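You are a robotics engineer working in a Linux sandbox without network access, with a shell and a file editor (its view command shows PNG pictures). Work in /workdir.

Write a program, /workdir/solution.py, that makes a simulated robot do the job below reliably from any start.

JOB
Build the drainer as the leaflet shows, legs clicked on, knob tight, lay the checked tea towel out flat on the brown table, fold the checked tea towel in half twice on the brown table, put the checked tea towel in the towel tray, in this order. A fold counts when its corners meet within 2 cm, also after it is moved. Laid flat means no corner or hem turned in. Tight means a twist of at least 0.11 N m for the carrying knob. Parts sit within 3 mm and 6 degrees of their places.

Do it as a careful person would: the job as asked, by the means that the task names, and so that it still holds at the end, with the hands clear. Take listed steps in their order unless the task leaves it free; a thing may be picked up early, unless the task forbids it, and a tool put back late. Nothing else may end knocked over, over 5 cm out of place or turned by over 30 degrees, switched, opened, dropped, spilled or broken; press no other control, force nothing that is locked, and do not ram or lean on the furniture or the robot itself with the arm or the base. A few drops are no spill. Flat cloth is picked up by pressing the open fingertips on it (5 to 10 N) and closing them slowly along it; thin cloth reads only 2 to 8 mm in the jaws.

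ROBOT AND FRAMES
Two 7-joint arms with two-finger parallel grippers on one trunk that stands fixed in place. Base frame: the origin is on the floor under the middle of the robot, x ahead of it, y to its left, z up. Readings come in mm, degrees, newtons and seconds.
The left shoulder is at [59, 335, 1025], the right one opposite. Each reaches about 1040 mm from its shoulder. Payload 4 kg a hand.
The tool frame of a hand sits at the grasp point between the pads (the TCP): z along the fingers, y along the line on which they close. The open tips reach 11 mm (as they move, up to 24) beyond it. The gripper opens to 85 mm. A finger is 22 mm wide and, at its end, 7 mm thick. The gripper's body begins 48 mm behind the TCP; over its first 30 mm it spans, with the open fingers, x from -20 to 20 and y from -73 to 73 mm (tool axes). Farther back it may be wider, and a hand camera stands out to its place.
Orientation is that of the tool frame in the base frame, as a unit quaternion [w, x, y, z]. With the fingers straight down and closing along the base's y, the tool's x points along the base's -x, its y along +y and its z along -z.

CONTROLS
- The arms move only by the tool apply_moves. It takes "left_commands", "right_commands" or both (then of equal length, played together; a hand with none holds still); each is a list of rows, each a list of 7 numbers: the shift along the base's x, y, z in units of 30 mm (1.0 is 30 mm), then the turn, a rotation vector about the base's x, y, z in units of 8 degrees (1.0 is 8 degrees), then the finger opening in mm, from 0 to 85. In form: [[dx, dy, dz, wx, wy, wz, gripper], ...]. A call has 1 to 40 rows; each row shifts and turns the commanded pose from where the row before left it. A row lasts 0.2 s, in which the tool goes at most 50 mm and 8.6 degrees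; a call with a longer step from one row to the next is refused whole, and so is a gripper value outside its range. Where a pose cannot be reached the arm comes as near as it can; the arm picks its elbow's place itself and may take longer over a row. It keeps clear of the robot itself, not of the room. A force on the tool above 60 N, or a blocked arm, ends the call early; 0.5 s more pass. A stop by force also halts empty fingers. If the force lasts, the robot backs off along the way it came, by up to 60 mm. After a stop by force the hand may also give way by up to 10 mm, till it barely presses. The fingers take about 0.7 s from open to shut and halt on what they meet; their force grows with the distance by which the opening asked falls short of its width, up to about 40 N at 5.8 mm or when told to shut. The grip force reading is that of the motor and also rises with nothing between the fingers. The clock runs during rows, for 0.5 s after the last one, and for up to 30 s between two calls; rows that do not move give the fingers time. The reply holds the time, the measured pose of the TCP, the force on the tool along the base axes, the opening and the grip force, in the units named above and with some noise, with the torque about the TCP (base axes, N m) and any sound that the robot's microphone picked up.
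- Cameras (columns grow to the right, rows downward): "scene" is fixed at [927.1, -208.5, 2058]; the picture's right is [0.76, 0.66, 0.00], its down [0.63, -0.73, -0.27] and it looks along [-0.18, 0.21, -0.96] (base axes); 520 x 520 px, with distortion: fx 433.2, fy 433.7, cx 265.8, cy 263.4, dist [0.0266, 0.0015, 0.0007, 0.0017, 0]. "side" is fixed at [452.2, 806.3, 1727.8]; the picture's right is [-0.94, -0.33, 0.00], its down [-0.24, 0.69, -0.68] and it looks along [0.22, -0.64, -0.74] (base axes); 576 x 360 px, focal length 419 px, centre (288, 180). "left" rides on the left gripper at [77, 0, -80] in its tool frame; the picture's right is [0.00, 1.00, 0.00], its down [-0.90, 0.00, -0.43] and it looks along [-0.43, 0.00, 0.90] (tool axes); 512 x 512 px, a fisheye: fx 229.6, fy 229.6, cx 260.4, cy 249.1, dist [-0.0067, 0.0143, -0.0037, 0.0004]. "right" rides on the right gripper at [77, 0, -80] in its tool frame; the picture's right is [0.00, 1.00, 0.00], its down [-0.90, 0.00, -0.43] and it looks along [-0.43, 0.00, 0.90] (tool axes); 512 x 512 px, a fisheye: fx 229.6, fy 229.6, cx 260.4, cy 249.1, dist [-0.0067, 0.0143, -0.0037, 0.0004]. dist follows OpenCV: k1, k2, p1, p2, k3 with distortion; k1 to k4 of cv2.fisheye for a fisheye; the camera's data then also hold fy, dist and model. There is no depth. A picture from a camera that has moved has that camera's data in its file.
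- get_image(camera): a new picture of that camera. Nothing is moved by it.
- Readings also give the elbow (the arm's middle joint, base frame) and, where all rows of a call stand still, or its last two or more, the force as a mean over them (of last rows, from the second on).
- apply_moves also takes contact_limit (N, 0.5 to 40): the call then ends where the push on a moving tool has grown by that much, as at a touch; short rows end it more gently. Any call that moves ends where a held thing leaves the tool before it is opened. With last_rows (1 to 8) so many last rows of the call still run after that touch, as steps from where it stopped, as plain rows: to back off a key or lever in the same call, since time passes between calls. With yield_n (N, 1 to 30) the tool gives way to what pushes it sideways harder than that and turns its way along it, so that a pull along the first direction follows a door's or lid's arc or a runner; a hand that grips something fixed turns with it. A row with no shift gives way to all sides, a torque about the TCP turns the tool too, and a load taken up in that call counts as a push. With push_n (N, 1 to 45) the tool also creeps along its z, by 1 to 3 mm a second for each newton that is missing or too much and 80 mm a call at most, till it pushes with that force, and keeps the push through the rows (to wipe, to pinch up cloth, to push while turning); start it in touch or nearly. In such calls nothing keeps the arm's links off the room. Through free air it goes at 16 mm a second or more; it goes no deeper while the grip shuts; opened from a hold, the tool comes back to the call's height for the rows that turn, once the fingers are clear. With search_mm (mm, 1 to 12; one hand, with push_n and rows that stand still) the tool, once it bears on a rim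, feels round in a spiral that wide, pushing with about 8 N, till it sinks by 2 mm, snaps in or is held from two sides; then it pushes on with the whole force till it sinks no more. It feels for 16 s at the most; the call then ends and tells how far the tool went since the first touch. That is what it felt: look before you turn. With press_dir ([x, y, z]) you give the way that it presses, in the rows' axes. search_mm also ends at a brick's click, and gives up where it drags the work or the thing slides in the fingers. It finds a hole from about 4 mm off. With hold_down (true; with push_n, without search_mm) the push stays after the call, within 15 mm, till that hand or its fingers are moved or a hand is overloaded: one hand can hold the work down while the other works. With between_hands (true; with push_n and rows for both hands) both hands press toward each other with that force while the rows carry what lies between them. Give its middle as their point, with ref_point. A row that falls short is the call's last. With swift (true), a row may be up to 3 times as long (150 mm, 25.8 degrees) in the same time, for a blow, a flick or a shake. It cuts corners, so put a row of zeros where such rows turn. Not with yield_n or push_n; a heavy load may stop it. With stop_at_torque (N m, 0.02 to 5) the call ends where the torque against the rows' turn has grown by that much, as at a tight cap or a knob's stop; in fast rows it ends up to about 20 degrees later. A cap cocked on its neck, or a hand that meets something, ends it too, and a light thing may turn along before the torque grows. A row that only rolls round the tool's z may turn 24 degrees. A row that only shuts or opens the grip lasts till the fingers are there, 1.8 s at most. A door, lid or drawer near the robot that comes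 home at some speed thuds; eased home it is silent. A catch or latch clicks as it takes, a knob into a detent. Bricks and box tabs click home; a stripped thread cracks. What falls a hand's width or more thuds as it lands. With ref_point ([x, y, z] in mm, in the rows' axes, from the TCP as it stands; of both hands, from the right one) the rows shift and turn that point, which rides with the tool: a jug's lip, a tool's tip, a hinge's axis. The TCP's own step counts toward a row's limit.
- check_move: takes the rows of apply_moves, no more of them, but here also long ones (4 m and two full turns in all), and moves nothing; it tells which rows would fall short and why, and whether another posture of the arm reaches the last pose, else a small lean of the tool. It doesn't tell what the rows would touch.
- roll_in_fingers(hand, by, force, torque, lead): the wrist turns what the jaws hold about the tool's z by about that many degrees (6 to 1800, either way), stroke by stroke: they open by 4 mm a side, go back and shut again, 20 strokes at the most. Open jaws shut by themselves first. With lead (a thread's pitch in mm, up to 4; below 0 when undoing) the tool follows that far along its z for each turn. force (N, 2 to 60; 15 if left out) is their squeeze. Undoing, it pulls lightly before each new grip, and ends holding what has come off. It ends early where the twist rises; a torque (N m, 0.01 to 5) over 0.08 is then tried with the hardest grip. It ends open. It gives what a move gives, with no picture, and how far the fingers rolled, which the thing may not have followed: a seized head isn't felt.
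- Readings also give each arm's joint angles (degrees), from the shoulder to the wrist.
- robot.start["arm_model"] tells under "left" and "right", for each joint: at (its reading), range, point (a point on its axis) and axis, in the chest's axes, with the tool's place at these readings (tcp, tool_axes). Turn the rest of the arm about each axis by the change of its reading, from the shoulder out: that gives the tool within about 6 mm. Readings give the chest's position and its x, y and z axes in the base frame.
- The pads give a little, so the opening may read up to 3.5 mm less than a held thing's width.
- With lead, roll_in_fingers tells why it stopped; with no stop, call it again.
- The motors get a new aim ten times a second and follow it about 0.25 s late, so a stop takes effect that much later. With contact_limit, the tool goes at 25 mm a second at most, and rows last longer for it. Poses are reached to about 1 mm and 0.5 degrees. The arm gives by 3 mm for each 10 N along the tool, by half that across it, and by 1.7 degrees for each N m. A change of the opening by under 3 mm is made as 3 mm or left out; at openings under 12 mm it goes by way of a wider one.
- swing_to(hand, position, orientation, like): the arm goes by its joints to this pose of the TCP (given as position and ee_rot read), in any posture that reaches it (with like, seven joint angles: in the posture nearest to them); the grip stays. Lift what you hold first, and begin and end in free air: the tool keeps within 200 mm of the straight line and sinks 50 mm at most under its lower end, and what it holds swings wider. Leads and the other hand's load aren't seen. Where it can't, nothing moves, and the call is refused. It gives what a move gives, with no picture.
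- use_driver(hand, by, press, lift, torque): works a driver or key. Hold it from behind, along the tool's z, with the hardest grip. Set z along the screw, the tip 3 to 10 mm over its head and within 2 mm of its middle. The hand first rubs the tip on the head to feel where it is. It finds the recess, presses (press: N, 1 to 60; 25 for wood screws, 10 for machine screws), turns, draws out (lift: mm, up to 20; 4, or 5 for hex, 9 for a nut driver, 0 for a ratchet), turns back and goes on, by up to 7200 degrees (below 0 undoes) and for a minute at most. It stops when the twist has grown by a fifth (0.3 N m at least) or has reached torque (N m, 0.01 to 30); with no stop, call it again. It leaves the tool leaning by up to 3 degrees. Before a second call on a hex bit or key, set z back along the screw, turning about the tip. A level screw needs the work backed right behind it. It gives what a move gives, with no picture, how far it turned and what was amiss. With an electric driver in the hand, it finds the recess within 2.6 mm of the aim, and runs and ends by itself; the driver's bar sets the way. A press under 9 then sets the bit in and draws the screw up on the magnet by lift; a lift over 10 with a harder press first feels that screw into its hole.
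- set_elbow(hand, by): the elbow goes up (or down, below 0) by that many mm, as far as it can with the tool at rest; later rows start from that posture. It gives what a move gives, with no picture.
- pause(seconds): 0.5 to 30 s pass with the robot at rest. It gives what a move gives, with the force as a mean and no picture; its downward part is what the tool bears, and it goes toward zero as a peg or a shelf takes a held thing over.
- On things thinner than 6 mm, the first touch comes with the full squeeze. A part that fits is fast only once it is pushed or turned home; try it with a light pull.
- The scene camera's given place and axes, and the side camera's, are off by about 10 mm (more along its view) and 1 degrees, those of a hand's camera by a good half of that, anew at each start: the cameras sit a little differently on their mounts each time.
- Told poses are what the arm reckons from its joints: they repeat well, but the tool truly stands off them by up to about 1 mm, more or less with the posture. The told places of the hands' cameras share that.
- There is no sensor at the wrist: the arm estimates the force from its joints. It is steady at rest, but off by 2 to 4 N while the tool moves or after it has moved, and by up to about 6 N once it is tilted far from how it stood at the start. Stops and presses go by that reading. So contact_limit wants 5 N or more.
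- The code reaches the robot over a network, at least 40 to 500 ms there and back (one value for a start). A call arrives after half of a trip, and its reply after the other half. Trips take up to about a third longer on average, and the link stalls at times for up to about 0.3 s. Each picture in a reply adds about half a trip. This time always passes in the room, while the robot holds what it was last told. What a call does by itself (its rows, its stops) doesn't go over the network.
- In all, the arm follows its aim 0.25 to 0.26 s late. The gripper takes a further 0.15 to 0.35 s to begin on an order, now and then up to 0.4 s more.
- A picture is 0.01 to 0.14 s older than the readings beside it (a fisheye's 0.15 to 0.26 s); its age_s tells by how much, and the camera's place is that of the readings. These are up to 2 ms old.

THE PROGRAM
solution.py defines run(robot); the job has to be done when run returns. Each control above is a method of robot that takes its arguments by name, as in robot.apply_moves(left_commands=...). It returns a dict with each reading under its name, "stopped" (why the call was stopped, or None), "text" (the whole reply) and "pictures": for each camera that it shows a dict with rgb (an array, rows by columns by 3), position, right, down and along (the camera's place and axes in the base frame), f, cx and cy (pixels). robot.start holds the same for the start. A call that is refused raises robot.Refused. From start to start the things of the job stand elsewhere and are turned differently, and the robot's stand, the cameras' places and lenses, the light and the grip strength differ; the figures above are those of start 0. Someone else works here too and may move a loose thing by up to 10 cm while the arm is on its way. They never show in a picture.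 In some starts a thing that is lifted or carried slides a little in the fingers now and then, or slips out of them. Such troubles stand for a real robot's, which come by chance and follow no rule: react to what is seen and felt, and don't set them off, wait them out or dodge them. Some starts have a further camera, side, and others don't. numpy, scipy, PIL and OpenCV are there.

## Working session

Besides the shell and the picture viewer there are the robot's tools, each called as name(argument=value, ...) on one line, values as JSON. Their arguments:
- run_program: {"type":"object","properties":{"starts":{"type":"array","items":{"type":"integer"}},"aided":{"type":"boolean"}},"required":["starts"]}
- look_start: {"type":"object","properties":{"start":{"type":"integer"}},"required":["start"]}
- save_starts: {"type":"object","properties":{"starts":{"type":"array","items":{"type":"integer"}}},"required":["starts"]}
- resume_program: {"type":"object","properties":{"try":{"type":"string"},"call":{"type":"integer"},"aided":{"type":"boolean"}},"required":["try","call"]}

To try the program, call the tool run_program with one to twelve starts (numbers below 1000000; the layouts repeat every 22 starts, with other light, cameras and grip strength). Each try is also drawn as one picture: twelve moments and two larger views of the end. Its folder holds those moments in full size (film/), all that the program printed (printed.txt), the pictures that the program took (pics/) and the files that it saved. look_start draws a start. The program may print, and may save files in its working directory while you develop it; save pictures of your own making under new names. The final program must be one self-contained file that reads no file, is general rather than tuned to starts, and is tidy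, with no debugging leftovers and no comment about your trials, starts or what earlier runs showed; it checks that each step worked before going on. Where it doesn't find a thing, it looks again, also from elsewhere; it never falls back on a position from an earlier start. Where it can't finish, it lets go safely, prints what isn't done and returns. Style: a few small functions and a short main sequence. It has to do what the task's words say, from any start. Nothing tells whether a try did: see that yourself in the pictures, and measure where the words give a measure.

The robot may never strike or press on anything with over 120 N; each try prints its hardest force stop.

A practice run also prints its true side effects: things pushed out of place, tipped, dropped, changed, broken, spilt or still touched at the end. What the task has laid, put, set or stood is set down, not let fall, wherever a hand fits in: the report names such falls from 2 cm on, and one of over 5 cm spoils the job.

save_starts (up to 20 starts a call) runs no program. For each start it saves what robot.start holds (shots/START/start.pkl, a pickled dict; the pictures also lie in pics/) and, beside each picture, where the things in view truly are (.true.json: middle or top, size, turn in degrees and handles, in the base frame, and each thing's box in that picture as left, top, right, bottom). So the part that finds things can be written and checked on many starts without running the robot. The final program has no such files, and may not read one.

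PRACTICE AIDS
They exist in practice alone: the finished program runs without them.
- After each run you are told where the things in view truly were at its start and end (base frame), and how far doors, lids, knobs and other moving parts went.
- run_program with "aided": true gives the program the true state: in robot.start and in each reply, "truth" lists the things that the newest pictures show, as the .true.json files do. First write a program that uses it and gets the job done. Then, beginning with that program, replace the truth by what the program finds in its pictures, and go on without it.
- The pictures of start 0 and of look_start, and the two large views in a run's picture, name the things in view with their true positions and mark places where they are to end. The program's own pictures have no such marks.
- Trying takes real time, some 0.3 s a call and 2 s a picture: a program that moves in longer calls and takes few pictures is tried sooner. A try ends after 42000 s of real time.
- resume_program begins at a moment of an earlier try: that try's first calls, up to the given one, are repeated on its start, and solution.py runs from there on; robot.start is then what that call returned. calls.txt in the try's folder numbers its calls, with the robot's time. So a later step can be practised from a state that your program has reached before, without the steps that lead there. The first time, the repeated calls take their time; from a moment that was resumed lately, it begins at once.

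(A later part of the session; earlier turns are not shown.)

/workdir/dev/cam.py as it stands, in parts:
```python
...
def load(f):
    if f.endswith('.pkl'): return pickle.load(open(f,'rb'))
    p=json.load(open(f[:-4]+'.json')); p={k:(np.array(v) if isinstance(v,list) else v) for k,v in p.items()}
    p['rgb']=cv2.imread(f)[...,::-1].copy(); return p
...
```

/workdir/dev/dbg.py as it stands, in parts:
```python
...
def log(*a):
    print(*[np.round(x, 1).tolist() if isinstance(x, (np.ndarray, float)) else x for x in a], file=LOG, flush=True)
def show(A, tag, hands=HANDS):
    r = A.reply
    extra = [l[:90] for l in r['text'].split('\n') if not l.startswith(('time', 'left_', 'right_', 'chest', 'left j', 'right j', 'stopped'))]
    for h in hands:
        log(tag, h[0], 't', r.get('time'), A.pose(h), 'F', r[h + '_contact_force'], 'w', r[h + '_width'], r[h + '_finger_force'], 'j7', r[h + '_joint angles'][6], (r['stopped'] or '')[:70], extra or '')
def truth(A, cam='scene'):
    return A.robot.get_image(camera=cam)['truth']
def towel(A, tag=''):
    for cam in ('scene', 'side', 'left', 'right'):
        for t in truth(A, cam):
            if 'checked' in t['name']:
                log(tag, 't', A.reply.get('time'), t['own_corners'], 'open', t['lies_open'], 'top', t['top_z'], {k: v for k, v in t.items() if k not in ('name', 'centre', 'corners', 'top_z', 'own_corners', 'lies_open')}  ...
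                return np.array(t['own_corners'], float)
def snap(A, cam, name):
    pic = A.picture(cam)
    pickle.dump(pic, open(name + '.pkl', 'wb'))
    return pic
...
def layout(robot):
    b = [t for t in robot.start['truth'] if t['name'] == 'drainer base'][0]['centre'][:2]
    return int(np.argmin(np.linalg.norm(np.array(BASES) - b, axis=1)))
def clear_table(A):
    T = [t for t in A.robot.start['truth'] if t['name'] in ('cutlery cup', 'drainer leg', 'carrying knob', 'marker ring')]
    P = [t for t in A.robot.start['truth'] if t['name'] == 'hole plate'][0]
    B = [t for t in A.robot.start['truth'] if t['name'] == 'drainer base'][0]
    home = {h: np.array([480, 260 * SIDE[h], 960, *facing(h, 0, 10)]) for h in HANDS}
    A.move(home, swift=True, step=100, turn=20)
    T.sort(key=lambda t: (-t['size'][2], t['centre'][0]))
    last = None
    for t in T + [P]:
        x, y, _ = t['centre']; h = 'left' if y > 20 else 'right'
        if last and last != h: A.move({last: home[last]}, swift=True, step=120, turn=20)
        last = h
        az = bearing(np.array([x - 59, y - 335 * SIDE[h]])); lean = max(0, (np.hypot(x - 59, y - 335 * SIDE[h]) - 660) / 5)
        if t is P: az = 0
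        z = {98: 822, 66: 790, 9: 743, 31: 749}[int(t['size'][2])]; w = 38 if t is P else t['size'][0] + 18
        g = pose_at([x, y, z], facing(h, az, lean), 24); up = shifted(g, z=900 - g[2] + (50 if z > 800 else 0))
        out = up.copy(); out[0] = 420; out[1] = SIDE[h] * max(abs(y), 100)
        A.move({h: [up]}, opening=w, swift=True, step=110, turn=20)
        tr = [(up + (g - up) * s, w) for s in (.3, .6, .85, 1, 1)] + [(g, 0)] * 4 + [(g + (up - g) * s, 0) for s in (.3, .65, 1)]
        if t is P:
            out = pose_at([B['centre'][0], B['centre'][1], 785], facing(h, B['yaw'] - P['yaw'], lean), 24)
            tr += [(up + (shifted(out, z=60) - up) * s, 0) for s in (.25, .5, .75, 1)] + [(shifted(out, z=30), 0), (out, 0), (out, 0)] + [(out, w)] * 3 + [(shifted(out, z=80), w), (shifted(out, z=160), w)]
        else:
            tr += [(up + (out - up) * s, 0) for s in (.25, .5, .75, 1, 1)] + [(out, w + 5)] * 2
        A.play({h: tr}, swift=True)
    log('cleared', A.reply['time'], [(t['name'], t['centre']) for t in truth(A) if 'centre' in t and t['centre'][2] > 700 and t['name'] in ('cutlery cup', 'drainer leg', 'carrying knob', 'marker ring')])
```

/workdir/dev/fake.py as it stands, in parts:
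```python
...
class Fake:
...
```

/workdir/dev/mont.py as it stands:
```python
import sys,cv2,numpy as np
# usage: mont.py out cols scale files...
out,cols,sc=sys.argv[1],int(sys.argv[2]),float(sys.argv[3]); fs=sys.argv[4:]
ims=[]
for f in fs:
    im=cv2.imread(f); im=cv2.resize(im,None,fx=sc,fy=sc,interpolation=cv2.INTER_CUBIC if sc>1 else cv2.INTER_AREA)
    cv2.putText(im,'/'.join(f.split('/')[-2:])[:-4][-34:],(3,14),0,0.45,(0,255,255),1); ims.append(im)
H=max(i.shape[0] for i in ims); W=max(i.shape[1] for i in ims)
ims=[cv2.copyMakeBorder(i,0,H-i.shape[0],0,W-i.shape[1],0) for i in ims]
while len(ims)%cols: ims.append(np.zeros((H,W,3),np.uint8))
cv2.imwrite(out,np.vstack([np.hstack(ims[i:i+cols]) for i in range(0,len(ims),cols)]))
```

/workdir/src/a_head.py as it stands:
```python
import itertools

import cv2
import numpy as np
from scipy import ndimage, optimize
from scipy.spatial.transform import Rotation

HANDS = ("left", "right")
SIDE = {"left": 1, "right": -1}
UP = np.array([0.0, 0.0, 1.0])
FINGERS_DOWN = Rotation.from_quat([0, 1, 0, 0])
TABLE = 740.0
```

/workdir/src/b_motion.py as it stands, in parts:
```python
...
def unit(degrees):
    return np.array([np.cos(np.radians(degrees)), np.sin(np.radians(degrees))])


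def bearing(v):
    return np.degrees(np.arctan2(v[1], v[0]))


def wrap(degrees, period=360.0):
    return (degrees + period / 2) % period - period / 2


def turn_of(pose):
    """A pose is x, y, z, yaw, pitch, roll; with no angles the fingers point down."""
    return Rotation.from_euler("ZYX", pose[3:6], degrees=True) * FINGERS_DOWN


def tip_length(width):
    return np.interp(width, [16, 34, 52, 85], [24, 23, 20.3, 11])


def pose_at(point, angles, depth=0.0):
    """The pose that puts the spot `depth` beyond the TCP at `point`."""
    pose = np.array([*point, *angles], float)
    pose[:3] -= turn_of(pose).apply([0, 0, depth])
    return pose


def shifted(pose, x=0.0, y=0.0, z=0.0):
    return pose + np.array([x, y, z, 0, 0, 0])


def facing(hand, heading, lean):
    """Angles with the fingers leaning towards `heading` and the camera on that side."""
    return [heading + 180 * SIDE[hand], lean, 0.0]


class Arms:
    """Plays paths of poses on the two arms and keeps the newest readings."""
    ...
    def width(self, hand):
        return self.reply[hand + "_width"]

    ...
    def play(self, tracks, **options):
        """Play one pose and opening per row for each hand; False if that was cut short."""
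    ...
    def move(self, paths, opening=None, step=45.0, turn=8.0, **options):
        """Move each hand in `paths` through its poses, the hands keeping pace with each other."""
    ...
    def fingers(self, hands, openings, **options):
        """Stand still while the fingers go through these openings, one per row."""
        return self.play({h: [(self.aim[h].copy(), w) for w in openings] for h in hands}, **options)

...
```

View /workdir/v/ov.png

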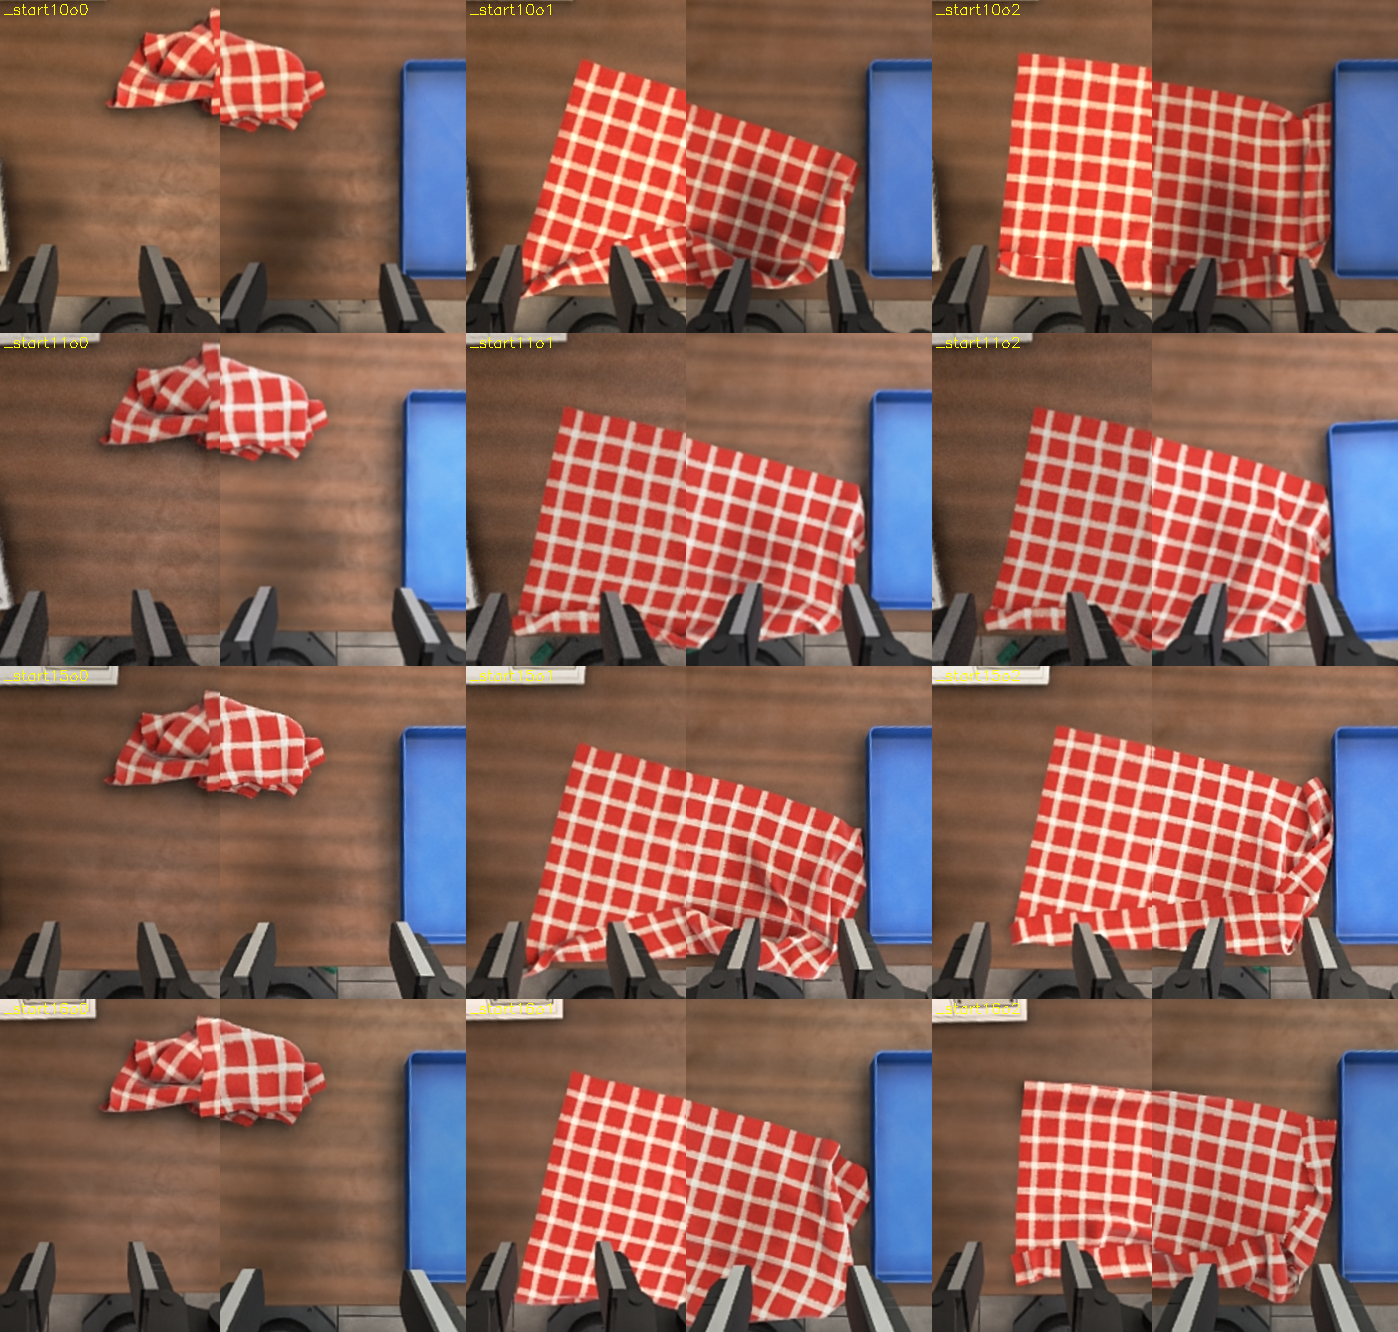

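```bash
cd /workdir; python3 dev/mont.py v/m.png 2 1.3 runs/009_start10/pics/074_side.png runs/009_start10/film/09_159s.png runs/009_start10/film/10_175s.png runs/009_start10/pics/081_left.png; python3 -c "
import cv2;print(cv2.imread('/workdir/v/m.png').shape)"; python3 -c "import mujoco" ; pip list 2>/dev/null | head -40; which gcc g++ cc clang
```

```text
(1332, 1664, 3)which: no gcc in (/usr/local/sbin:/usr/local/bin:/usr/sbin:/usr/bin:/sbin:/bin)
which: no g++ in (/usr/local/sbin:/usr/local/bin:/usr/sbin:/usr/bin:/sbin:/bin)
which: no cc in (/usr/local/sbin:/usr/local/bin:/usr/sbin:/usr/bin:/sbin:/bin)
which: no clang in (/usr/local/sbin:/usr/local/bin:/usr/sbin:/usr/bin:/sbin:/bin)
```

View /workdir/v/m.png

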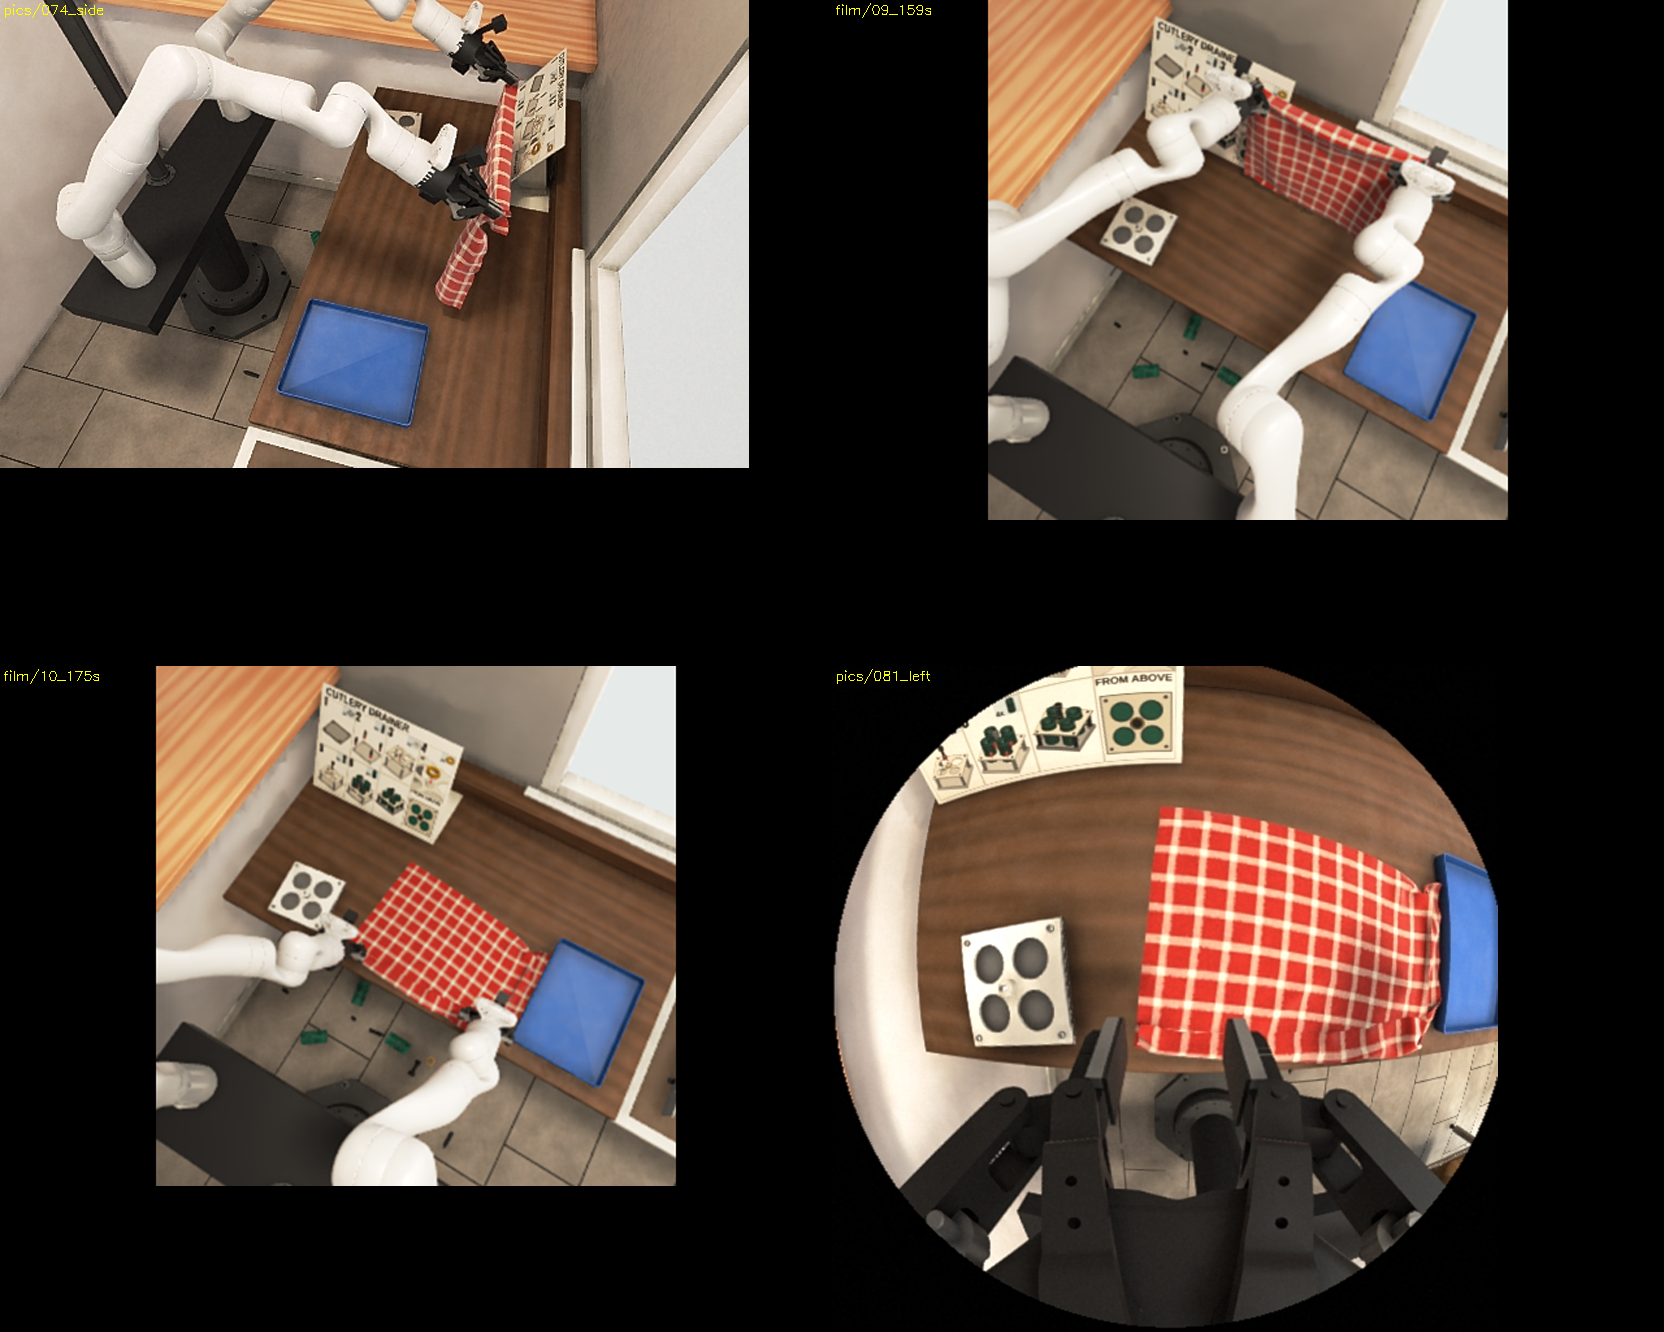

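```bash
cd /workdir
cat dev/fake.py; cat scratch/t.py t.py 2>/dev/null | head -40; python3 - <<'E'
import json,glob,numpy as np
for s in range(22):
    f=glob.glob(f'/workdir/shots/{s}/pics/*scene.true.json')[0]
    T=json.load(open(f)); T=T if isinstance(T,list) else T.get('things',T)
    b=[t for t in T if t['name']=='drainer base']; p=[t for t in T if t['name']=='hole plate']; tr=[t for t in T if 'tray' in t['name']]
    if not b: print(s,'nobase'); continue
    b=b[0]; a=np.radians(b['yaw']); e=82*(abs(np.cos(a))+abs(np.sin(a)))
    print(s,b['centre'][:2],b['yaw'],'ymin %.0f'%(b['centre'][1]-e), p and (p[0]['centre'][:2],p[0]['yaw']), tr and (tr[0]['centre'],tr[0]['yaw']))
E
```

```text
"""kinematic stand-in robot to catch syntax/limit errors before a real run"""
import pickle, json, numpy as np, copy
from scipy.spatial.transform import Rotation as Rot
class Fake:
    class Refused(Exception): pass
    def __init__(s,n,hook=None):
        s.start=pickle.load(open(f'/workdir/shots/{n}/start.pkl','rb')); s.start['truth']=json.load(open(f'/workdir/shots/{n}/pics/000_scene.true.json'))['things']
        s.st={k:v for k,v in s.start.items() if k!='pictures'}; s.st['pictures']={}; s.hook=hook; s.worst=0
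    def apply_moves(s,**k):
        st=s.st=copy.deepcopy(s.st); n=0
        for h,sg in(('left',1),('right',-1)):
            rows=k.get(h+'_commands')
            if not rows: continue
            assert len(rows)<=40; n=len(rows)
            p=np.array(st[h+'_position']); q=st[h+'_ee_rot']; R=Rot.from_quat([*q[1:],q[0]]); m=3 if k.get('swift') else 1
            for r in rows:
                r=np.array(r); w=r[3:6]*8
                pure=np.linalg.norm(r[:3])<1e-6 and np.linalg.norm(np.cross(w,R.apply([0,0,1])))<0.3
                assert np.linalg.norm(r[:3])*30<=50*m and np.linalg.norm(w)<=max(8.6*m,24*pure) and 0<=r[6]<=85,(h,r)
                p=p+r[:3]*30; R=Rot.from_rotvec(w,degrees=True)*R
                st[h+'_joint angles'][6]+=sg*(w@R.apply([0,0,1]))
                d=np.linalg.norm(p-R.apply([0,0,309.5])-[59,335*sg,1025])
                if d>725: print('  far',h,p.round(),round(d),'t',round(st['time'],1))
            q=R.as_quat(); st[h+'_position']=list(p); st[h+'_ee_rot']=[q[3],*q[:3]]; st[h+'_width']=max(rows[-1][6],2)
        st['time']+=n*.2+.8; return st
    def get_image(s,camera):
        if s.hook: s.hook(s)
        return dict(pictures={camera:s.start['pictures'][camera]},truth=s.st['truth'],stopped=None,text='')
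import sys; sys.path[:0]=['/workdir','/workdir/dev']
import solution, fake
def hook(s):
    for t in s.st['truth']:
        if 'checked' in t['name']:
            t['own_corners']=[[880,220,741],[880,-280,741],[530,-280,741],[530,220,741]]
for n in (1,2,5,10,15,16):
    r=fake.Fake(n,hook); solution.run(r); print(n,r.st['time'])Traceback (most recent call last):
  File "<stdin>", line 8, in <module>
KeyError: 'centre'
```

```bash
cd /workdir; python3 - <<'E'
import json,glob,numpy as np
for s in range(22):
    T=json.load(open(f'/workdir/shots/{s}/pics/000_scene.true.json'))['things']
    b=[t for t in T if t['name']=='drainer base']; p=[t for t in T if t['name']=='hole plate']; tr=[t for t in T if 'tray' in t['name']]
    b=b[0]; a=np.radians(b['yaw']); e=82*(abs(np.cos(a))+abs(np.sin(a)))
    print(s,b['centre'][:2],b['yaw'],'ymin %.0f'%(b['centre'][1]-e), p and (p[0]['centre'][:2],p[0]['yaw']), tr and s<3 and tr[0])
print([ (t['name'],list(t)) for t in T])
E
```

```text
0 [610.0, 358.0] -99.0 ymin 264 ([809.0, 374.0], -88.0) {'name': 'towel tray', 'top': [695.0, -420.0, 744.0], 'size': [234.0, 304.0], 'yaw': -90.0}
1 [622.0, 393.0] -91.0 ymin 310 ([807.0, 372.0], -90.0) {'name': 'towel tray', 'top': [695.0, -420.0, 744.0], 'size': [234.0, 304.0], 'yaw': -90.0}
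2 [617.0, 394.0] -93.0 ymin 308 ([809.0, 345.0], -97.0) {'name': 'towel tray', 'top': [695.0, -420.0, 744.0], 'size': [234.0, 304.0], 'yaw': -90.0}
3 [618.0, 369.0] -92.0 ymin 284 ([809.0, 372.0], -88.0) False
4 [598.0, 336.0] -90.0 ymin 254 ([797.0, 402.0], -88.0) False
5 [610.0, 387.0] -101.0 ymin 291 ([807.0, 385.0], -93.0) False
6 [621.0, 420.0] -91.0 ymin 337 ([811.0, 383.0], -96.0) False
7 [601.0, 355.0] -89.0 ymin 272 ([801.0, 321.0], -87.0) False
8 [610.0, 360.0] -93.0 ymin 274 ([810.0, 319.0], -82.0) False
9 [615.0, 342.0] -94.0 ymin 254 ([803.0, 315.0], -93.0) False
10 [613.0, 371.0] -85.0 ymin 282 ([823.0, 326.0], -82.0) False
11 [612.0, 368.0] -81.0 ymin 274 ([818.0, 341.0], -84.0) False
12 [621.0, 352.0] -89.0 ymin 269 ([807.0, 352.0], -84.0) False
13 [627.0, 373.0] -88.0 ymin 288 ([812.0, 411.0], -88.0) False
14 [608.0, 363.0] -80.0 ymin 268 ([816.0, 372.0], -90.0) False
15 [622.0, 400.0] -83.0 ymin 309 ([812.0, 355.0], -89.0) False
16 [618.0, 418.0] -100.0 ymin 323 ([812.0, 379.0], -93.0) False
17 [616.0, 348.0] -99.0 ymin 254 ([813.0, 370.0], -88.0) False
18 [614.0, 362.0] -96.0 ymin 272 ([810.0, 387.0], -88.0) False
19 [614.0, 406.0] -84.0 ymin 316 ([817.0, 376.0], -84.0) False
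20 [614.0, 421.0] -99.0 ymin 327 ([818.0, 348.0], -89.0) False
21 [614.0, 411.0] -75.0 ymin 311 ([811.0, 269.0], -91.0) False
[('drainer base', ['name', 'centre', 'size', 'yaw', 'tilt', 'foot_top_z', 'box']), ('hole plate', ['name', 'centre', 'size', 'yaw', 'tilt', 'foot_top_z', 'box']), ('cutlery cup', ['name', 'centre', 'size', 'yaw', 'tilt', 'foot_top_z', 'box']), ('cutlery cup', ['name', 'centre', 'size', 'yaw', 'tilt', 'foot_top_z', 'box']), ('cutlery cup', ['name', 'centre', 'size', 'yaw', 'tilt', 'foot_top_z', 'box']), ('cutlery cup', ['name', 'centre', 'size', 'yaw', 'tilt', 'foot_top_z', 'box']), ('marker ring', ['name', 'centre', 'size', 'yaw', 'tilt', 'foot_top_z', 'box']), ('drainer leg', ['name', 'centre', 'size', 'yaw', 'tilt', 'foot_top_z', 'box']), ('drainer leg', ['name', 'centre', 'size', 'yaw', 'tilt', 'foot_top_z', 'box']), ('drainer leg', ['name', 'centre', 'size', 'yaw', 'tilt', 'foot_top_z', 'box']), ('drainer leg', ['name', 'centre', 'size', 'yaw', 'tilt', 'foot_top_z', 'box']), ('carrying knob', ['name', 'centre', 'size', 'yaw', 'tilt', 'foot_top_z', 'box']), ('checked tea towel', ['name', 'centre', 'corners', 'top_z', 'own_corners', 'lies_open', 'box']), ('brown table', ['name', 'top', 'size', 'yaw']), ('towel tray', ['name', 'top', 'size', 'yaw']), ('towel tray', ['name', 'centre', 'size', 'yaw', 'tilt', 'foot_top_z', 'box'])]
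```

```bash
cd /workdir; cat > src/c_camera.py <<'E'


# ---------------------------------------------------------------- cameras

def project(pic, points):
    """Pixels (column, row) of points in the base frame."""
    local = (np.asarray(points, float) - pic["position"]) @ np.array([pic["right"], pic["down"], pic["along"]]).T
    x, y, z = np.moveaxis(local, -1, 0)
    k = pic.get("dist", [0] * 5)
    if pic.get("model") == "fisheye":
        r = np.hypot(x, y) + 1e-9
        t = np.arctan2(r, z)
        scale = t * np.polyval([k[3], k[2], k[1], k[0], 1], t * t) / r
        u, v = x * scale, y * scale
    else:
        x, y = x / np.maximum(z, 1), y / np.maximum(z, 1)
        r2 = x * x + y * y
        gain = np.polyval([k[4], k[1], k[0], 1], r2)
        u = x * gain + 2 * k[2] * x * y + k[3] * (r2 + 2 * x * x)
        v = y * gain + 2 * k[3] * x * y + k[2] * (r2 + 2 * y * y)
    return np.stack([pic["f"] * u + pic["cx"], pic.get("fy", pic["f"]) * v + pic["cy"]], -1)


def sample(pic, points, image=None):
    """What the picture shows at a two-dimensional array of points."""
    pixels = project(pic, points).astype(np.float32)
    image = pic["rgb"].astype(np.float32) if image is None else image
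    return cv2.remap(image, pixels[..., 0], pixels[..., 1], cv2.INTER_LINEAR)


def grid(low, high, z, grain):
    x, y = np.meshgrid(np.arange(low[0], high[0], grain), np.arange(low[1], high[1], grain), indexing="ij")
    return np.stack([x, y, np.full(x.shape, float(z))], -1)


def disc(radius):
    return cv2.getStructuringElement(cv2.MORPH_ELLIPSE, (2 * int(radius) + 1,) * 2)
E
python3 - <<'E'
import re
s=open('/workdir/dev/dbg.py').read()
i=s.index('def clear_table')
s=s[:i]+'''def clear_table(A):
    names = ('cutlery cup', 'drainer leg', 'carrying knob', 'marker ring')
    home = {h: np.array([470, 230 * SIDE[h], 960, *facing(h, 0, 10)]) for h in HANDS}
    A.move(home, swift=True, step=100, turn=24)
    def job(h, t):
        x, y, _ = t['centre']
        az = bearing(np.array([x - 59, y - 335 * SIDE[h]])); lean = max(0, (np.hypot(x - 59, y - 335 * SIDE[h]) - 660) / 5)
        z = {98: 822, 66: 790, 9: 743}[int(max(t['size'][2], 9))] if t.get('tilt', 0) < 30 else 743; w = min(85, t['size'][0] + 18)
        g = pose_at([x, y, z], facing(h, az * (lean > 0), lean), 24); up = shifted(g, z=885 - g[2] + (45 if z > 800 else 0))
        out = up.copy(); out[0] = 440; out[1] = SIDE[h] * max(y * SIDE[h], 110)
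        a = A.aim[h]
        tr = [(a + (up - a) * s, w) for s in (.25, .5, .75, 1)] + [(up + (g - up) * s, w) for s in (.4, .8, 1, 1)] + [(g, 0)] * 2 + [(g + (up - g) * s, 0) for s in (.5, 1)]
        return tr + [(up + (out - up) * s, 0) for s in (.33, .66, 1)] + [(out, w + 5)]
    T = [t for t in A.robot.start['truth'] if t['name'] in names]
    for sweep in range(3):
        for group in ([t for t in T if t['name'] == names[0]], [t for t in T if t['name'] != names[0]]):
            group.sort(key=lambda t: -t['centre'][1])
            while group:
                a = group.pop(0); far = [t for t in group if a['centre'][1] - t['centre'][1] > 175 and t['centre'][1] < 90 and a['centre'][1] > -60]
                if far:
                    group.remove(far[0]); A.play({'left': job('left', a), 'right': job('right', far[0])}, swift=True)
                else:
                    h = 'left' if a['centre'][1] > 20 else 'right'; o = 'right' if h == 'left' else 'left'; tr = job(h, a); b = A.aim[o].copy()
                    A.play({h: tr, o: [(b + (home[o] - b) * min(1, (i + 1) / 3), A.opening[o]) for i in range(len(tr))]}, swift=True)
        T = [t for t in truth(A) if t['name'] in names and t['centre'][2] > 735 and t['centre'][0] > 495]
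        log('left over', A.reply['time'], [(t['name'], t['centre']) for t in T])
        if not T: break
'''
open('/workdir/dev/dbg.py','w').write(s)
E
cat > dev/exp2.py <<'E'

SHOULDER = {h: np.array([59, 335 * SIDE[h], 1025.]) for h in HANDS}
def tip_pose(h, xy, z, heading, lean, w=0, roll=0):
    """lowest corner of the fingertips at height z, their middle over xy"""
    angles = facing(h, heading, lean); angles[2] = roll
    return pose_at([xy[0], xy[1], z + 11 * abs(np.sin(np.radians(lean)))], angles, tip_length(w))
def least_lean(h, xy, heading, z=TABLE):
    for lean in range(0, 70, 2):
        p = tip_pose(h, xy, z, heading, lean)
        if np.linalg.norm(p[:3] - turn_of(p).apply([0, 0, 309.5]) - SHOULDER[h]) < 700: break
    return lean
def pinch(A, spots, w, f=8, tag='', rows=6, z=3):
    P = {h: tip_pose(h, s[0], TABLE + z, s[1], s[2], w) for h, s in spots.items()}
    A.move({h: [shifted(A.aim[h], z=max(0, 830 - A.aim[h][2])), shifted(p, z=70), shifted(p, z=20), shifted(p, z=6), p] for h, p in P.items()}, opening=w)
    A.fingers(list(P), [w] * 3 + list(np.linspace(w, 0, rows + 1)[1:]) + [0] * 2, push_n=f, press_dir=[0, 0, -1])
    A.move({h: shifted(A.aim[h], z=25) for h in P}, step=13)
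    log(tag, 't', A.reply['time'], 'w', w, 'f', f, [(h[0], np.round(s[0]).tolist(), round(s[1]), round(s[2]), A.width(h)) for h, s in spots.items()], (A.reply['stopped'] or '')[:60])
    return [A.width(h) for h in P]
def towel_mask(pic, z):
    G = grid((440, -560), (1100, 560), z, 2)
    im = sample(pic, G) + 4
    red = np.log(im[..., 0] / im[..., 1])
    m = (red > np.median(red[60:250, 150:400][red[60:250, 150:400] < .8]) + .5) & (im[..., 0] > 45)
    m = cv2.morphologyEx(cv2.morphologyEx(m.astype(np.uint8), cv2.MORPH_OPEN, disc(1)), cv2.MORPH_CLOSE, disc(7))
    lab, n = ndimage.label(ndimage.binary_fill_holes(m))
    return G[..., :2], lab == 1 + np.argmax(ndimage.sum(m, lab, range(1, n + 1)))
def look(A, name, z=742):
    A.move({'left': [shifted(A.aim['left'], z=max(0, 880 - A.aim['left'][2])), np.array([590, 10, 1030, *facing('left', 0, 10)])],
            'right': [shifted(A.aim['right'], z=max(0, 880 - A.aim['right'][2])), np.array([470, -340, 1000, *facing('right', 0, 10)])]}, opening=85)
    pic = snap(A, 'left', name)
    return (*towel_mask(pic, z), towel(A, name))
def best_spot(XY, mask, aim, closing, w, margin):
    room = ndimage.distance_transform_edt(mask) * 2
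    d = closing * (w / 2 + 4) / 2
    ok = np.minimum(ndimage.shift(room, d, order=1), ndimage.shift(room, -d, order=1)) >= margin
    ok &= (XY[..., 0] > 512) & (XY[..., 1] > -300 + w / 2 + 14)
    return XY[ok][np.argmax(XY[ok] @ aim)]
def stretch(A, most):
    gap = np.linalg.norm(A.aim['left'][:2] - A.aim['right'][:2]); d = (most - gap) / 2
    A.move({h: shifted(A.aim[h], y=d * SIDE[h]) for h in HANDS}, step=5, contact_limit=5)
    gap = np.linalg.norm(A.aim['left'][:2] - A.aim['right'][:2]); log('gap', gap, [A.width(h) for h in HANDS])
    return gap
def let_go(A, hands, w, spread=0, press=0):
    if press:
        A.fingers(hands, [0] * 2, push_n=press, press_dir=[0, 0, -1])
    if spread:
        A.play({h: [(shifted(A.aim[h], y=SIDE[h] * spread * s), w * s) for s in (.25, .5, .75, 1, 1)] for h in hands})
    else:
        A.fingers(hands, [w])
    A.move({h: [shifted(A.aim[h], z=15), shifted(A.aim[h], z=80)] for h in hands}, step=30)
def lay_round(A, XY, mask, side, P, first):
    pts = XY[mask]; (_, _), (a, b), ang = cv2.minAreaRect(pts.astype(np.float32))
    head = wrap(ang + (90 if a > b else 0), 180); head = float(np.clip(head, -30, 30)); v = unit(head); u = unit(head + 90)
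    w = P['w']; hs = {'left': -15, 'right': 15} if first else {h: head for h in HANDS}
    for extra in (0, 8, 16):
        xy = {h: best_spot(XY, mask, SIDE[h] * u + (0 if first else side * v), unit(hs[h] + 90), w, (22 if first else P['m']) + extra) for h in HANDS}
        got = pinch(A, {h: (xy[h], hs[h], max(P['lean'], least_lean(h, xy[h], hs[h]))) for h in HANDS}, w + extra, tag='lay pinch')
        if min(got) > .8: break
        A.move({h: shifted(A.aim[h], z=-15) for h in HANDS}); let_go(A, HANDS, w + 10)
    else: return
    yc = -20; half = min(190, np.linalg.norm(xy['left'] - xy['right']) / 2 + (50 if first else -30))
    def at(x, z, lean): return {h: tip_pose(h, (x, yc + SIDE[h] * half), z, 0, lean) for h in HANDS}
    def through(*way, **k): A.move({h: [p[h] for p in way] for h in HANDS}, **k)
    A.move({h: shifted(A.aim[h], z=100) for h in HANDS})
    through(at(760, 1170, 45) if side < 0 else at(640, 1150, 25))
    half = (stretch(A, 520) - 8) / 2
    if side < 0:
        through(at(930, 1180, 60)); A.fingers(HANDS, [0] * 2)
        through(at(880, 1090, 55), at(640, 810, 30), at(560, 760, 25), at(535, 746, 25), step=30)
    else:
        x0 = P['x0']
        through(at(x0, 1130, 15)); A.fingers(HANDS, [0] * 2)
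        through(at(x0, 1090, 15), at(x0 + 40, 980 if x0 < 480 else 1040, 15), at(720, 830, 20), at(830, 760, 24), at(858, 746, 24), step=30)
    let_go(A, HANDS, w + 6, P['spread'], P['press'])
def flat(C):
    s = [np.linalg.norm(C[i] - C[i - 1]) for i in range(4)]; d = [np.linalg.norm(C[0] - C[2]), np.linalg.norm(C[1] - C[3])]
    log('sides', np.array(s), np.array(d))
    return min(d) > 590 and C[:, 2].max() < 752
def run(robot):
    k = layout(robot); A = Arms(robot)
    keys = 'w m lean x0 spread press  w1 in1 roll1 dir1  w2 f2 roll2 carry'.split()
    P = dict(zip(keys, {
        0: (32, 14, 20, 460, 15, 0, 32, 18, 0, -1, 40, 8, 0, 'edge'),
        1: (32, 10, 20, 520, 15, 0, 40, 18, 30, -1, 60, 8, 30, 'edge'),
        2: (40, 14, 20, 460, 0, 0, 40, 30, 0, -1, 85, 8, 0, 'along'),
        3: (40, 10, 20, 460, 20, 3, 50, 18, 30, 1, 60, 12, 30, 'along'),
        5: (32, 14, 10, 460, 15, 3, 32, 30, 30, -1, 50, 8, 0, 'top'),
        6: (36, 18, 25, 520, 0, 0, 40, 14, 0, 1, 40, 12, 30, 'top'),
        13: (36, 12, 20, 460, 18, 0, 40, 60, 0, -1, 70, 8, 45, 'edge'),
        16: (36, 8, 20, 460, 18, 3, 60, 25, 45, -1, 50, 6, 0, 'along')}[k])); log(P)
    clear_table(A)
    XY, mask, C = look(A, 'o0', 752)
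    for n in range(4):
        lay_round(A, XY, mask, 1 if n % 2 else -1, P, n == 0)
        XY, mask, C = look(A, 'o%d' % (n + 1))
        if flat(C): break
    else: return
    near, far = [sorted(p, key=lambda i: -C[i, 1]) for p in sorted([(0, 1), (2, 3)], key=lambda p: C[list(p), 0].sum())]
    M = {h: (C[i, :2] + C[j, :2]) / 2 for h, i, j in zip(HANDS, near, far)}; u = M['left'] - M['right']; u /= np.linalg.norm(u)
    hs = {'left': bearing(-u), 'right': bearing(u)}
    for extra in (0, 10):
        got = pinch(A, {h: (M[h] - SIDE[h] * u * (P['in1'] + extra), hs[h], 0) for h in HANDS}, P['w1'] + extra, tag='fold1')
        if min(got) > .8: break
        A.move({h: shifted(A.aim[h], z=-20) for h in HANDS}); let_go(A, HANDS, P['w1'] + 10)
    half = np.linalg.norm(M['left'] - M['right']) / 2 - P['in1'] - extra - 1; d = P['dir1']
    def at(x, z, roll=0): return {h: tip_pose(h, (x, -20 + SIDE[h] * half), z, -90 * SIDE[h], 0, roll=roll * d * SIDE[h]) for h in HANDS}
    def through(*way, **k): A.move({h: [p[h] for p in way] for h in HANDS}, **k)
    xm = (M['left'][0] + M['right'][0]) / 2
    if d < 0:
        through(at(xm, 850), at(xm, 935), step=30); towel(A, 'f1 hang'); snap(A, 'side', 'f1hang')
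        through(at(xm - 40, 880), at(590, 790, P['roll1'] / 2), at(550, 757, P['roll1']), at(535, 750, P['roll1']), step=25)
    else:
        through(at(xm, 850), at(560, 935), step=30); towel(A, 'f1 hang'); snap(A, 'side', 'f1hang')
        through(at(590, 880), at(670, 790, P['roll1'] / 4), at(705, 757, P['roll1'] / 3), at(720, 750, P['roll1'] / 3), step=25)
    show(A, 'f1 end'); let_go(A, HANDS, 20)
    XY, mask, D = look(A, 'f1')
    log('fold1 err', np.array([D[i] - D[j] for i, j in zip(near, far)]))
    ends = [(D[i, :2] + D[j, :2]) / 2 for i, j in zip(near, far)]; u = ends[0] - ends[1]; u /= np.linalg.norm(u); v = unit(bearing(u) - 90)
    mid = (ends[0] + ends[1]) / 2 + d * v * 85; h = 'right'
    A.move({'left': np.array([470, 380, 1030, *facing('left', 0, 10)])})
    for w, f in ((P['w2'], P['f2']), (85, 15), (45, 15)):
        got = pinch(A, {h: (mid, bearing(v), 0)}, w, f, 'fold2', rows=int(w / 5))
        if got[0] > 3: break
        A.move({h: shifted(A.aim[h], z=-20)}); let_go(A, [h], w)
    def at(x, y, z, head, roll=0): return tip_pose(h, (x, y), z, head, 0, roll=roll)
    A.move({h: [at(*mid, 880, bearing(v)), at(*mid, 1010, bearing(v))]}, step=30); towel(A, 'f2 hang'); snap(A, 'side', 'f2hang'); log('w', A.width(h))
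    r = P['roll2']
    A.move({h: [at(700, -130, 1010, 0), at(690, -130, 1010, 90)]}, step=30); A.fingers([h], [0] * 2)
    A.move({h: [at(670, -130, 960, 90), at(600, -130, 830, 90, r / 2), at(545, -130, 765, 90, r), at(530, -130, 754, 90, r)]}, step=25); show(A, 'f2 end', [h])
    let_go(A, [h], 24)
    XY, mask, E = look(A, 'f2'); log('fold2 spread', np.array([np.linalg.norm(E[i] - E[j]) for i in range(4) for j in range(i)]))
    A.move({'left': np.array([470, 380, 1030, *facing('left', 0, 10)])})
    pts = XY[mask]; x0 = np.percentile(pts[:, 0], 1); y0 = np.median(pts[pts[:, 0] < x0 + 40, 1])
    spot = {'edge': ((x0 + 20, y0), 90, 0), 'top': ((x0 + 45, y0), 90, 0), 'along': ((x0 + 20, y0), 0, 0)}[P['carry']]
    for w, f in ((60, 8), (70, 15)):
        got = pinch(A, {h: spot}, w, f, 'carry', rows=10, z=6)
        if got[0] > 5: break
        A.move({h: shifted(A.aim[h], z=-20)}); let_go(A, [h], w)
    hd = spot[1]
    A.move({h: [at(x0 + 90, y0, 900, hd), at(x0 + 160, y0, 1040, hd), at(730, -420, 1040, hd)]}, step=30); towel(A, 'carry hang'); snap(A, 'side', 'carryhang'); log('w', A.width(h))
    A.move({h: [tip_pose(h, (790, -420), 1030, hd, 20 * (hd == 0), roll=-20 * (hd != 0)), tip_pose(h, (770, -420), 975, hd, 15 * (hd == 0), roll=-15 * (hd != 0)), at(650, -420, 820, hd), at(590, -420, 770, hd), at(580, -420, 760, hd)]}, step=25); show(A, 'in tray', [h])
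    let_go(A, [h], 36)
    A.move({h: np.array([600, -420, 1000, *facing(h, 0, 10)])}, opening=85); snap(A, h, 'end')
    E = towel(A, 'end'); log('end spread', np.array([np.linalg.norm(E[i] - E[j]) for i in range(4) for j in range(i)]))
E
cat src/a_head.py src/b_motion.py src/c_camera.py dev/dbg.py dev/exp2.py > solution.py
cat > scratch/t.py <<'E'
import sys; sys.path[:0]=['/workdir','/workdir/dev']
import solution as S, fake, numpy as np, pickle, cam
def hook(s):
    for t in s.st['truth']:
        if 'checked' in t['name']:
            t['own_corners']=[[868,230,741],[868,-270,741],[518,-270,741],[518,230,741]]
    s.st['truth']=[t for t in s.st['truth'] if 'checked' in t['name']]
    s.start['pictures']['left']=cam.load('/workdir/runs/009_start10/o%d_left.pkl'%(0 if s.st['time']<60 else 2))
for n in (0,3,13):
    r=fake.Fake(n,hook); S.run(r); print(n,r.st['time'])
E
cd scratch; python3 t.py | uniq | head -60; cut -c1-200 log.txt | head -30
python3 - <<'E'
import sys; sys.path[:0]=['/workdir','/workdir/dev']
import solution as S, numpy as np
for h,hd,r in (('left',-90,-30),('right',90,30)):
    p=S.tip_pose(h,(600,0),750,hd,0,roll=r); print(h,r,S.turn_of(p).apply([0,0,1]).round(2),S.turn_of(p).apply([1,0,0]).round(2))
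E
```

```text
  far right [ 663.  -86. 1034.] 727 t 123.0
  far right [ 682. -108. 1034.] 735 t 123.0
  far right [ 700. -130. 1034.] 745 t 123.0
  far right [ 699. -130. 1034.] 744 t 123.0
  far right [ 698. -130. 1034.] 743 t 123.0
  far right [ 698. -130. 1034.] 742 t 123.0
  far right [ 697. -130. 1034.] 742 t 123.0
  far right [ 696. -130. 1034.] 741 t 123.0
  far right [ 695. -130. 1034.] 740 t 123.0
  far right [ 694. -130. 1034.] 740 t 123.0
  far right [ 693. -130. 1034.] 739 t 123.0
  far right [ 692. -130. 1034.] 738 t 123.0
  far right [ 692. -130. 1034.] 737 t 123.0
  far right [ 691. -130. 1034.] 737 t 123.0
  far right [ 690. -130. 1034.] 736 t 123.0
  far right [ 690. -130. 1034.] 736 t 127.2
  far right [ 682. -122. 1064.] 745 t 164.0
  far right [ 686. -149. 1064.] 741 t 164.0
  far right [ 691. -176. 1064.] 739 t 164.0
  far right [ 695. -203. 1064.] 737 t 164.0
  far right [ 699. -230. 1064.] 737 t 164.0
  far right [ 704. -257. 1064.] 737 t 164.0
  far right [ 708. -285. 1064.] 739 t 164.0
  far right [ 713. -312. 1064.] 741 t 164.0
  far right [ 717. -339. 1064.] 745 t 164.0
  far right [ 721. -366. 1064.] 749 t 164.0
  far right [ 726. -393. 1064.] 754 t 164.0
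  far right [ 730. -420. 1064.] 761 t 164.0
  far right [ 753. -420. 1060.] 811 t 169.0
  far right [ 775. -420. 1056.] 859 t 169.0
  far right [ 798. -420. 1053.] 907 t 169.0
  far right [ 791. -420. 1034.] 887 t 169.0
  far right [ 784. -420. 1016.] 867 t 169.0
  far right [ 776. -420.  998.] 847 t 169.0
  far right [ 760. -420.  979.] 817 t 169.0
  far right [ 745. -420.  960.] 788 t 169.0
  far right [ 729. -420.  940.] 758 t 169.0
  far right [ 713. -420.  921.] 729 t 169.0
0 179.39999999999995
  far left [724. 211. 774.] 731 t 73.0
  far right [ 724. -251.  774.] 726 t 73.0
  far left [724. 211. 774.] 731 t 76.0
  far right [ 724. -251.  774.] 726 t 76.0
  far left [724. 211. 789.] 733 t 77.0
  far left [724. 211. 810.] 735 t 77.0
  far left [724. 211. 832.] 738 t 77.0
  far left [724. 211. 854.] 742 t 77.0
  far right [ 724. -251.  789.] 727 t 77.0
  far right [ 724. -251.  810.] 729 t 77.0
  far right [ 724. -251.  832.] 732 t 77.0
  far right [ 724. -251.  854.] 736 t 77.0
  far left [724. 211. 880.] 747 t 78.6
  far left [713. 194. 892.] 735 t 78.6
  far right [ 724. -251.  880.] 741 t 78.6
  far right [750. -49. 846.] 755 t 84.6
  far right [778. -20. 831.] 793 t 84.6
  far right [778. -20. 806.] 790 t 84.6
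  far right [778. -20. 781.] 788 t 84.6
  far right [778. -20. 767.] 787 t 84.6
  far right [778. -20. 761.] 786 t 84.6
{'w': 32, 'm': 14, 'lean': 20, 'x0': 460, 'spread': 15, 'press': 0, 'w1': 32, 'in1': 18, 'roll1': 0, 'dir1': -1, 'w2': 40, 'f2': 8, 'roll2': 0, 'carry': 'edge'}
left over 30.4 []
o0 t 32.6 [[868, 230, 741], [868, -270, 741], [518, -270, 741], [518, 230, 741]] open 0.2 top 797.0 {'box': [237, 271, 318, 364]}
lay pinch t 40.8 w 32 f 8 [('l', [830.0, 70.0], -15, 22, 2), ('r', [818.0, -84.0], 15, 20, 2)] 
gap 520.0 [2, 2]
o1 t 64.4 [[868, 230, 741], [868, -270, 741], [518, -270, 741], [518, 230, 741]] open 0.2 top 797.0 {'box': [237, 271, 318, 364]}
sides [350.0, 500.0, 350.0, 500.0] [610.3, 610.3]
fold1 t 72.8 w 32 f 8 [('l', [693.0, 212.0], -90, 0, 2), ('r', [693.0, -252.0], 90, 0, 2)] 
f1 hang t 74.8 [[868, 230, 741], [868, -270, 741], [518, -270, 741], [518, 230, 741]] open 0.2 top 797.0 {'box': [237, 271, 318, 364]}
f1 end l t 78.0 [535.0, 211.0, 774.0, 90.0, 0.0, 0.0] F [0.0, 0.0, 0.0] w 2 0.1 j7 64.1  
f1 end r t 78.0 [535.0, -251.0, 774.0, -90.0, 0.0, 0.0] F [0.0, 0.0, 0.0] w 2 0.0 j7 54.8  
f1 t 84.0 [[868, 230, 741], [868, -270, 741], [518, -270, 741], [518, 230, 741]] open 0.2 top 797.0 {'box': [237, 271, 318, 364]}
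fold1 err [[-350.0, 0.0, 0.0], [-350.0, 0.0, 0.0]]
fold2 t 94.8 w 40 f 8 [('r', [608.0, -20.0], 0, 0, 2)] 
fold2 t 106.8 w 85 f 15 [('r', [608.0, -20.0], 0, 0, 2)] 
fold2 t 117.2 w 45 f 15 [('r', [608.0, -20.0], 0, 0, 2)] 
f2 hang t 123.0 [[868, 230, 741], [868, -270, 741], [518, -270, 741], [518, 230, 741]] open 0.2 top 797.0 {'box': [237, 271, 318, 364]}
w 45.0
f2 end r t 132.0 [530.0, -130.0, 778.0, -90.0, 0.0, 0.0] F [0.0, 0.0, 0.0] w 2 0.0 j7 55.3  
f2 t 138.0 [[868, 230, 741], [868, -270, 741], [518, -270, 741], [518, 230, 741]] open 0.2 top 797.0 {'box': [237, 271, 318, 364]}
fold2 spread [500.0, 610.3, 350.0, 350.0, 610.3, 500.0]
carry t 149.8 w 60 f 8 [('r', [542.0, -122.0], 90, 0, 2)] 
carry t 160.4 w 70 f 15 [('r', [542.0, -122.0], 90, 0, 2)] 
carry hang t 169.0 [[868, 230, 741], [868, -270, 741], [518, -270, 741], [518, 230, 741]] open 0.2 top 797.0 {'box': [237, 271, 318, 364]}
w 70.0
in tray r t 173.6 [580.0, -420.0, 784.0, -90.0, 0.0, 0.0] F [0.0, 0.0, 0.0] w 70.0 0.0 j7 55.3  
end t 179.4 [[868, 230, 741], [868, -270, 741], [518, -270, 741], [518, 230, 741]] open 0.2 top 797.0 {'box': [237, 271, 318, 364]}
end spread [500.0, 610.3, 350.0, 350.0, 610.3, 500.0]
{'w': 40, 'm': 10, 'lean': 20, 'x0': 460, 'spread': 20, 'press': 3, 'w1': 50, 'in1': 18, 'roll1': 30, 'dir1': 1, 'w2': 60, 'f2': 12, 'roll2': 30, 'carry': 'along'}
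left over 26.4 []
left -30 [ 0.5  -0.   -0.87] [-0. -1.  0.]
right 30 [ 0.5   0.   -0.87] [-0.  1.  0.]
```

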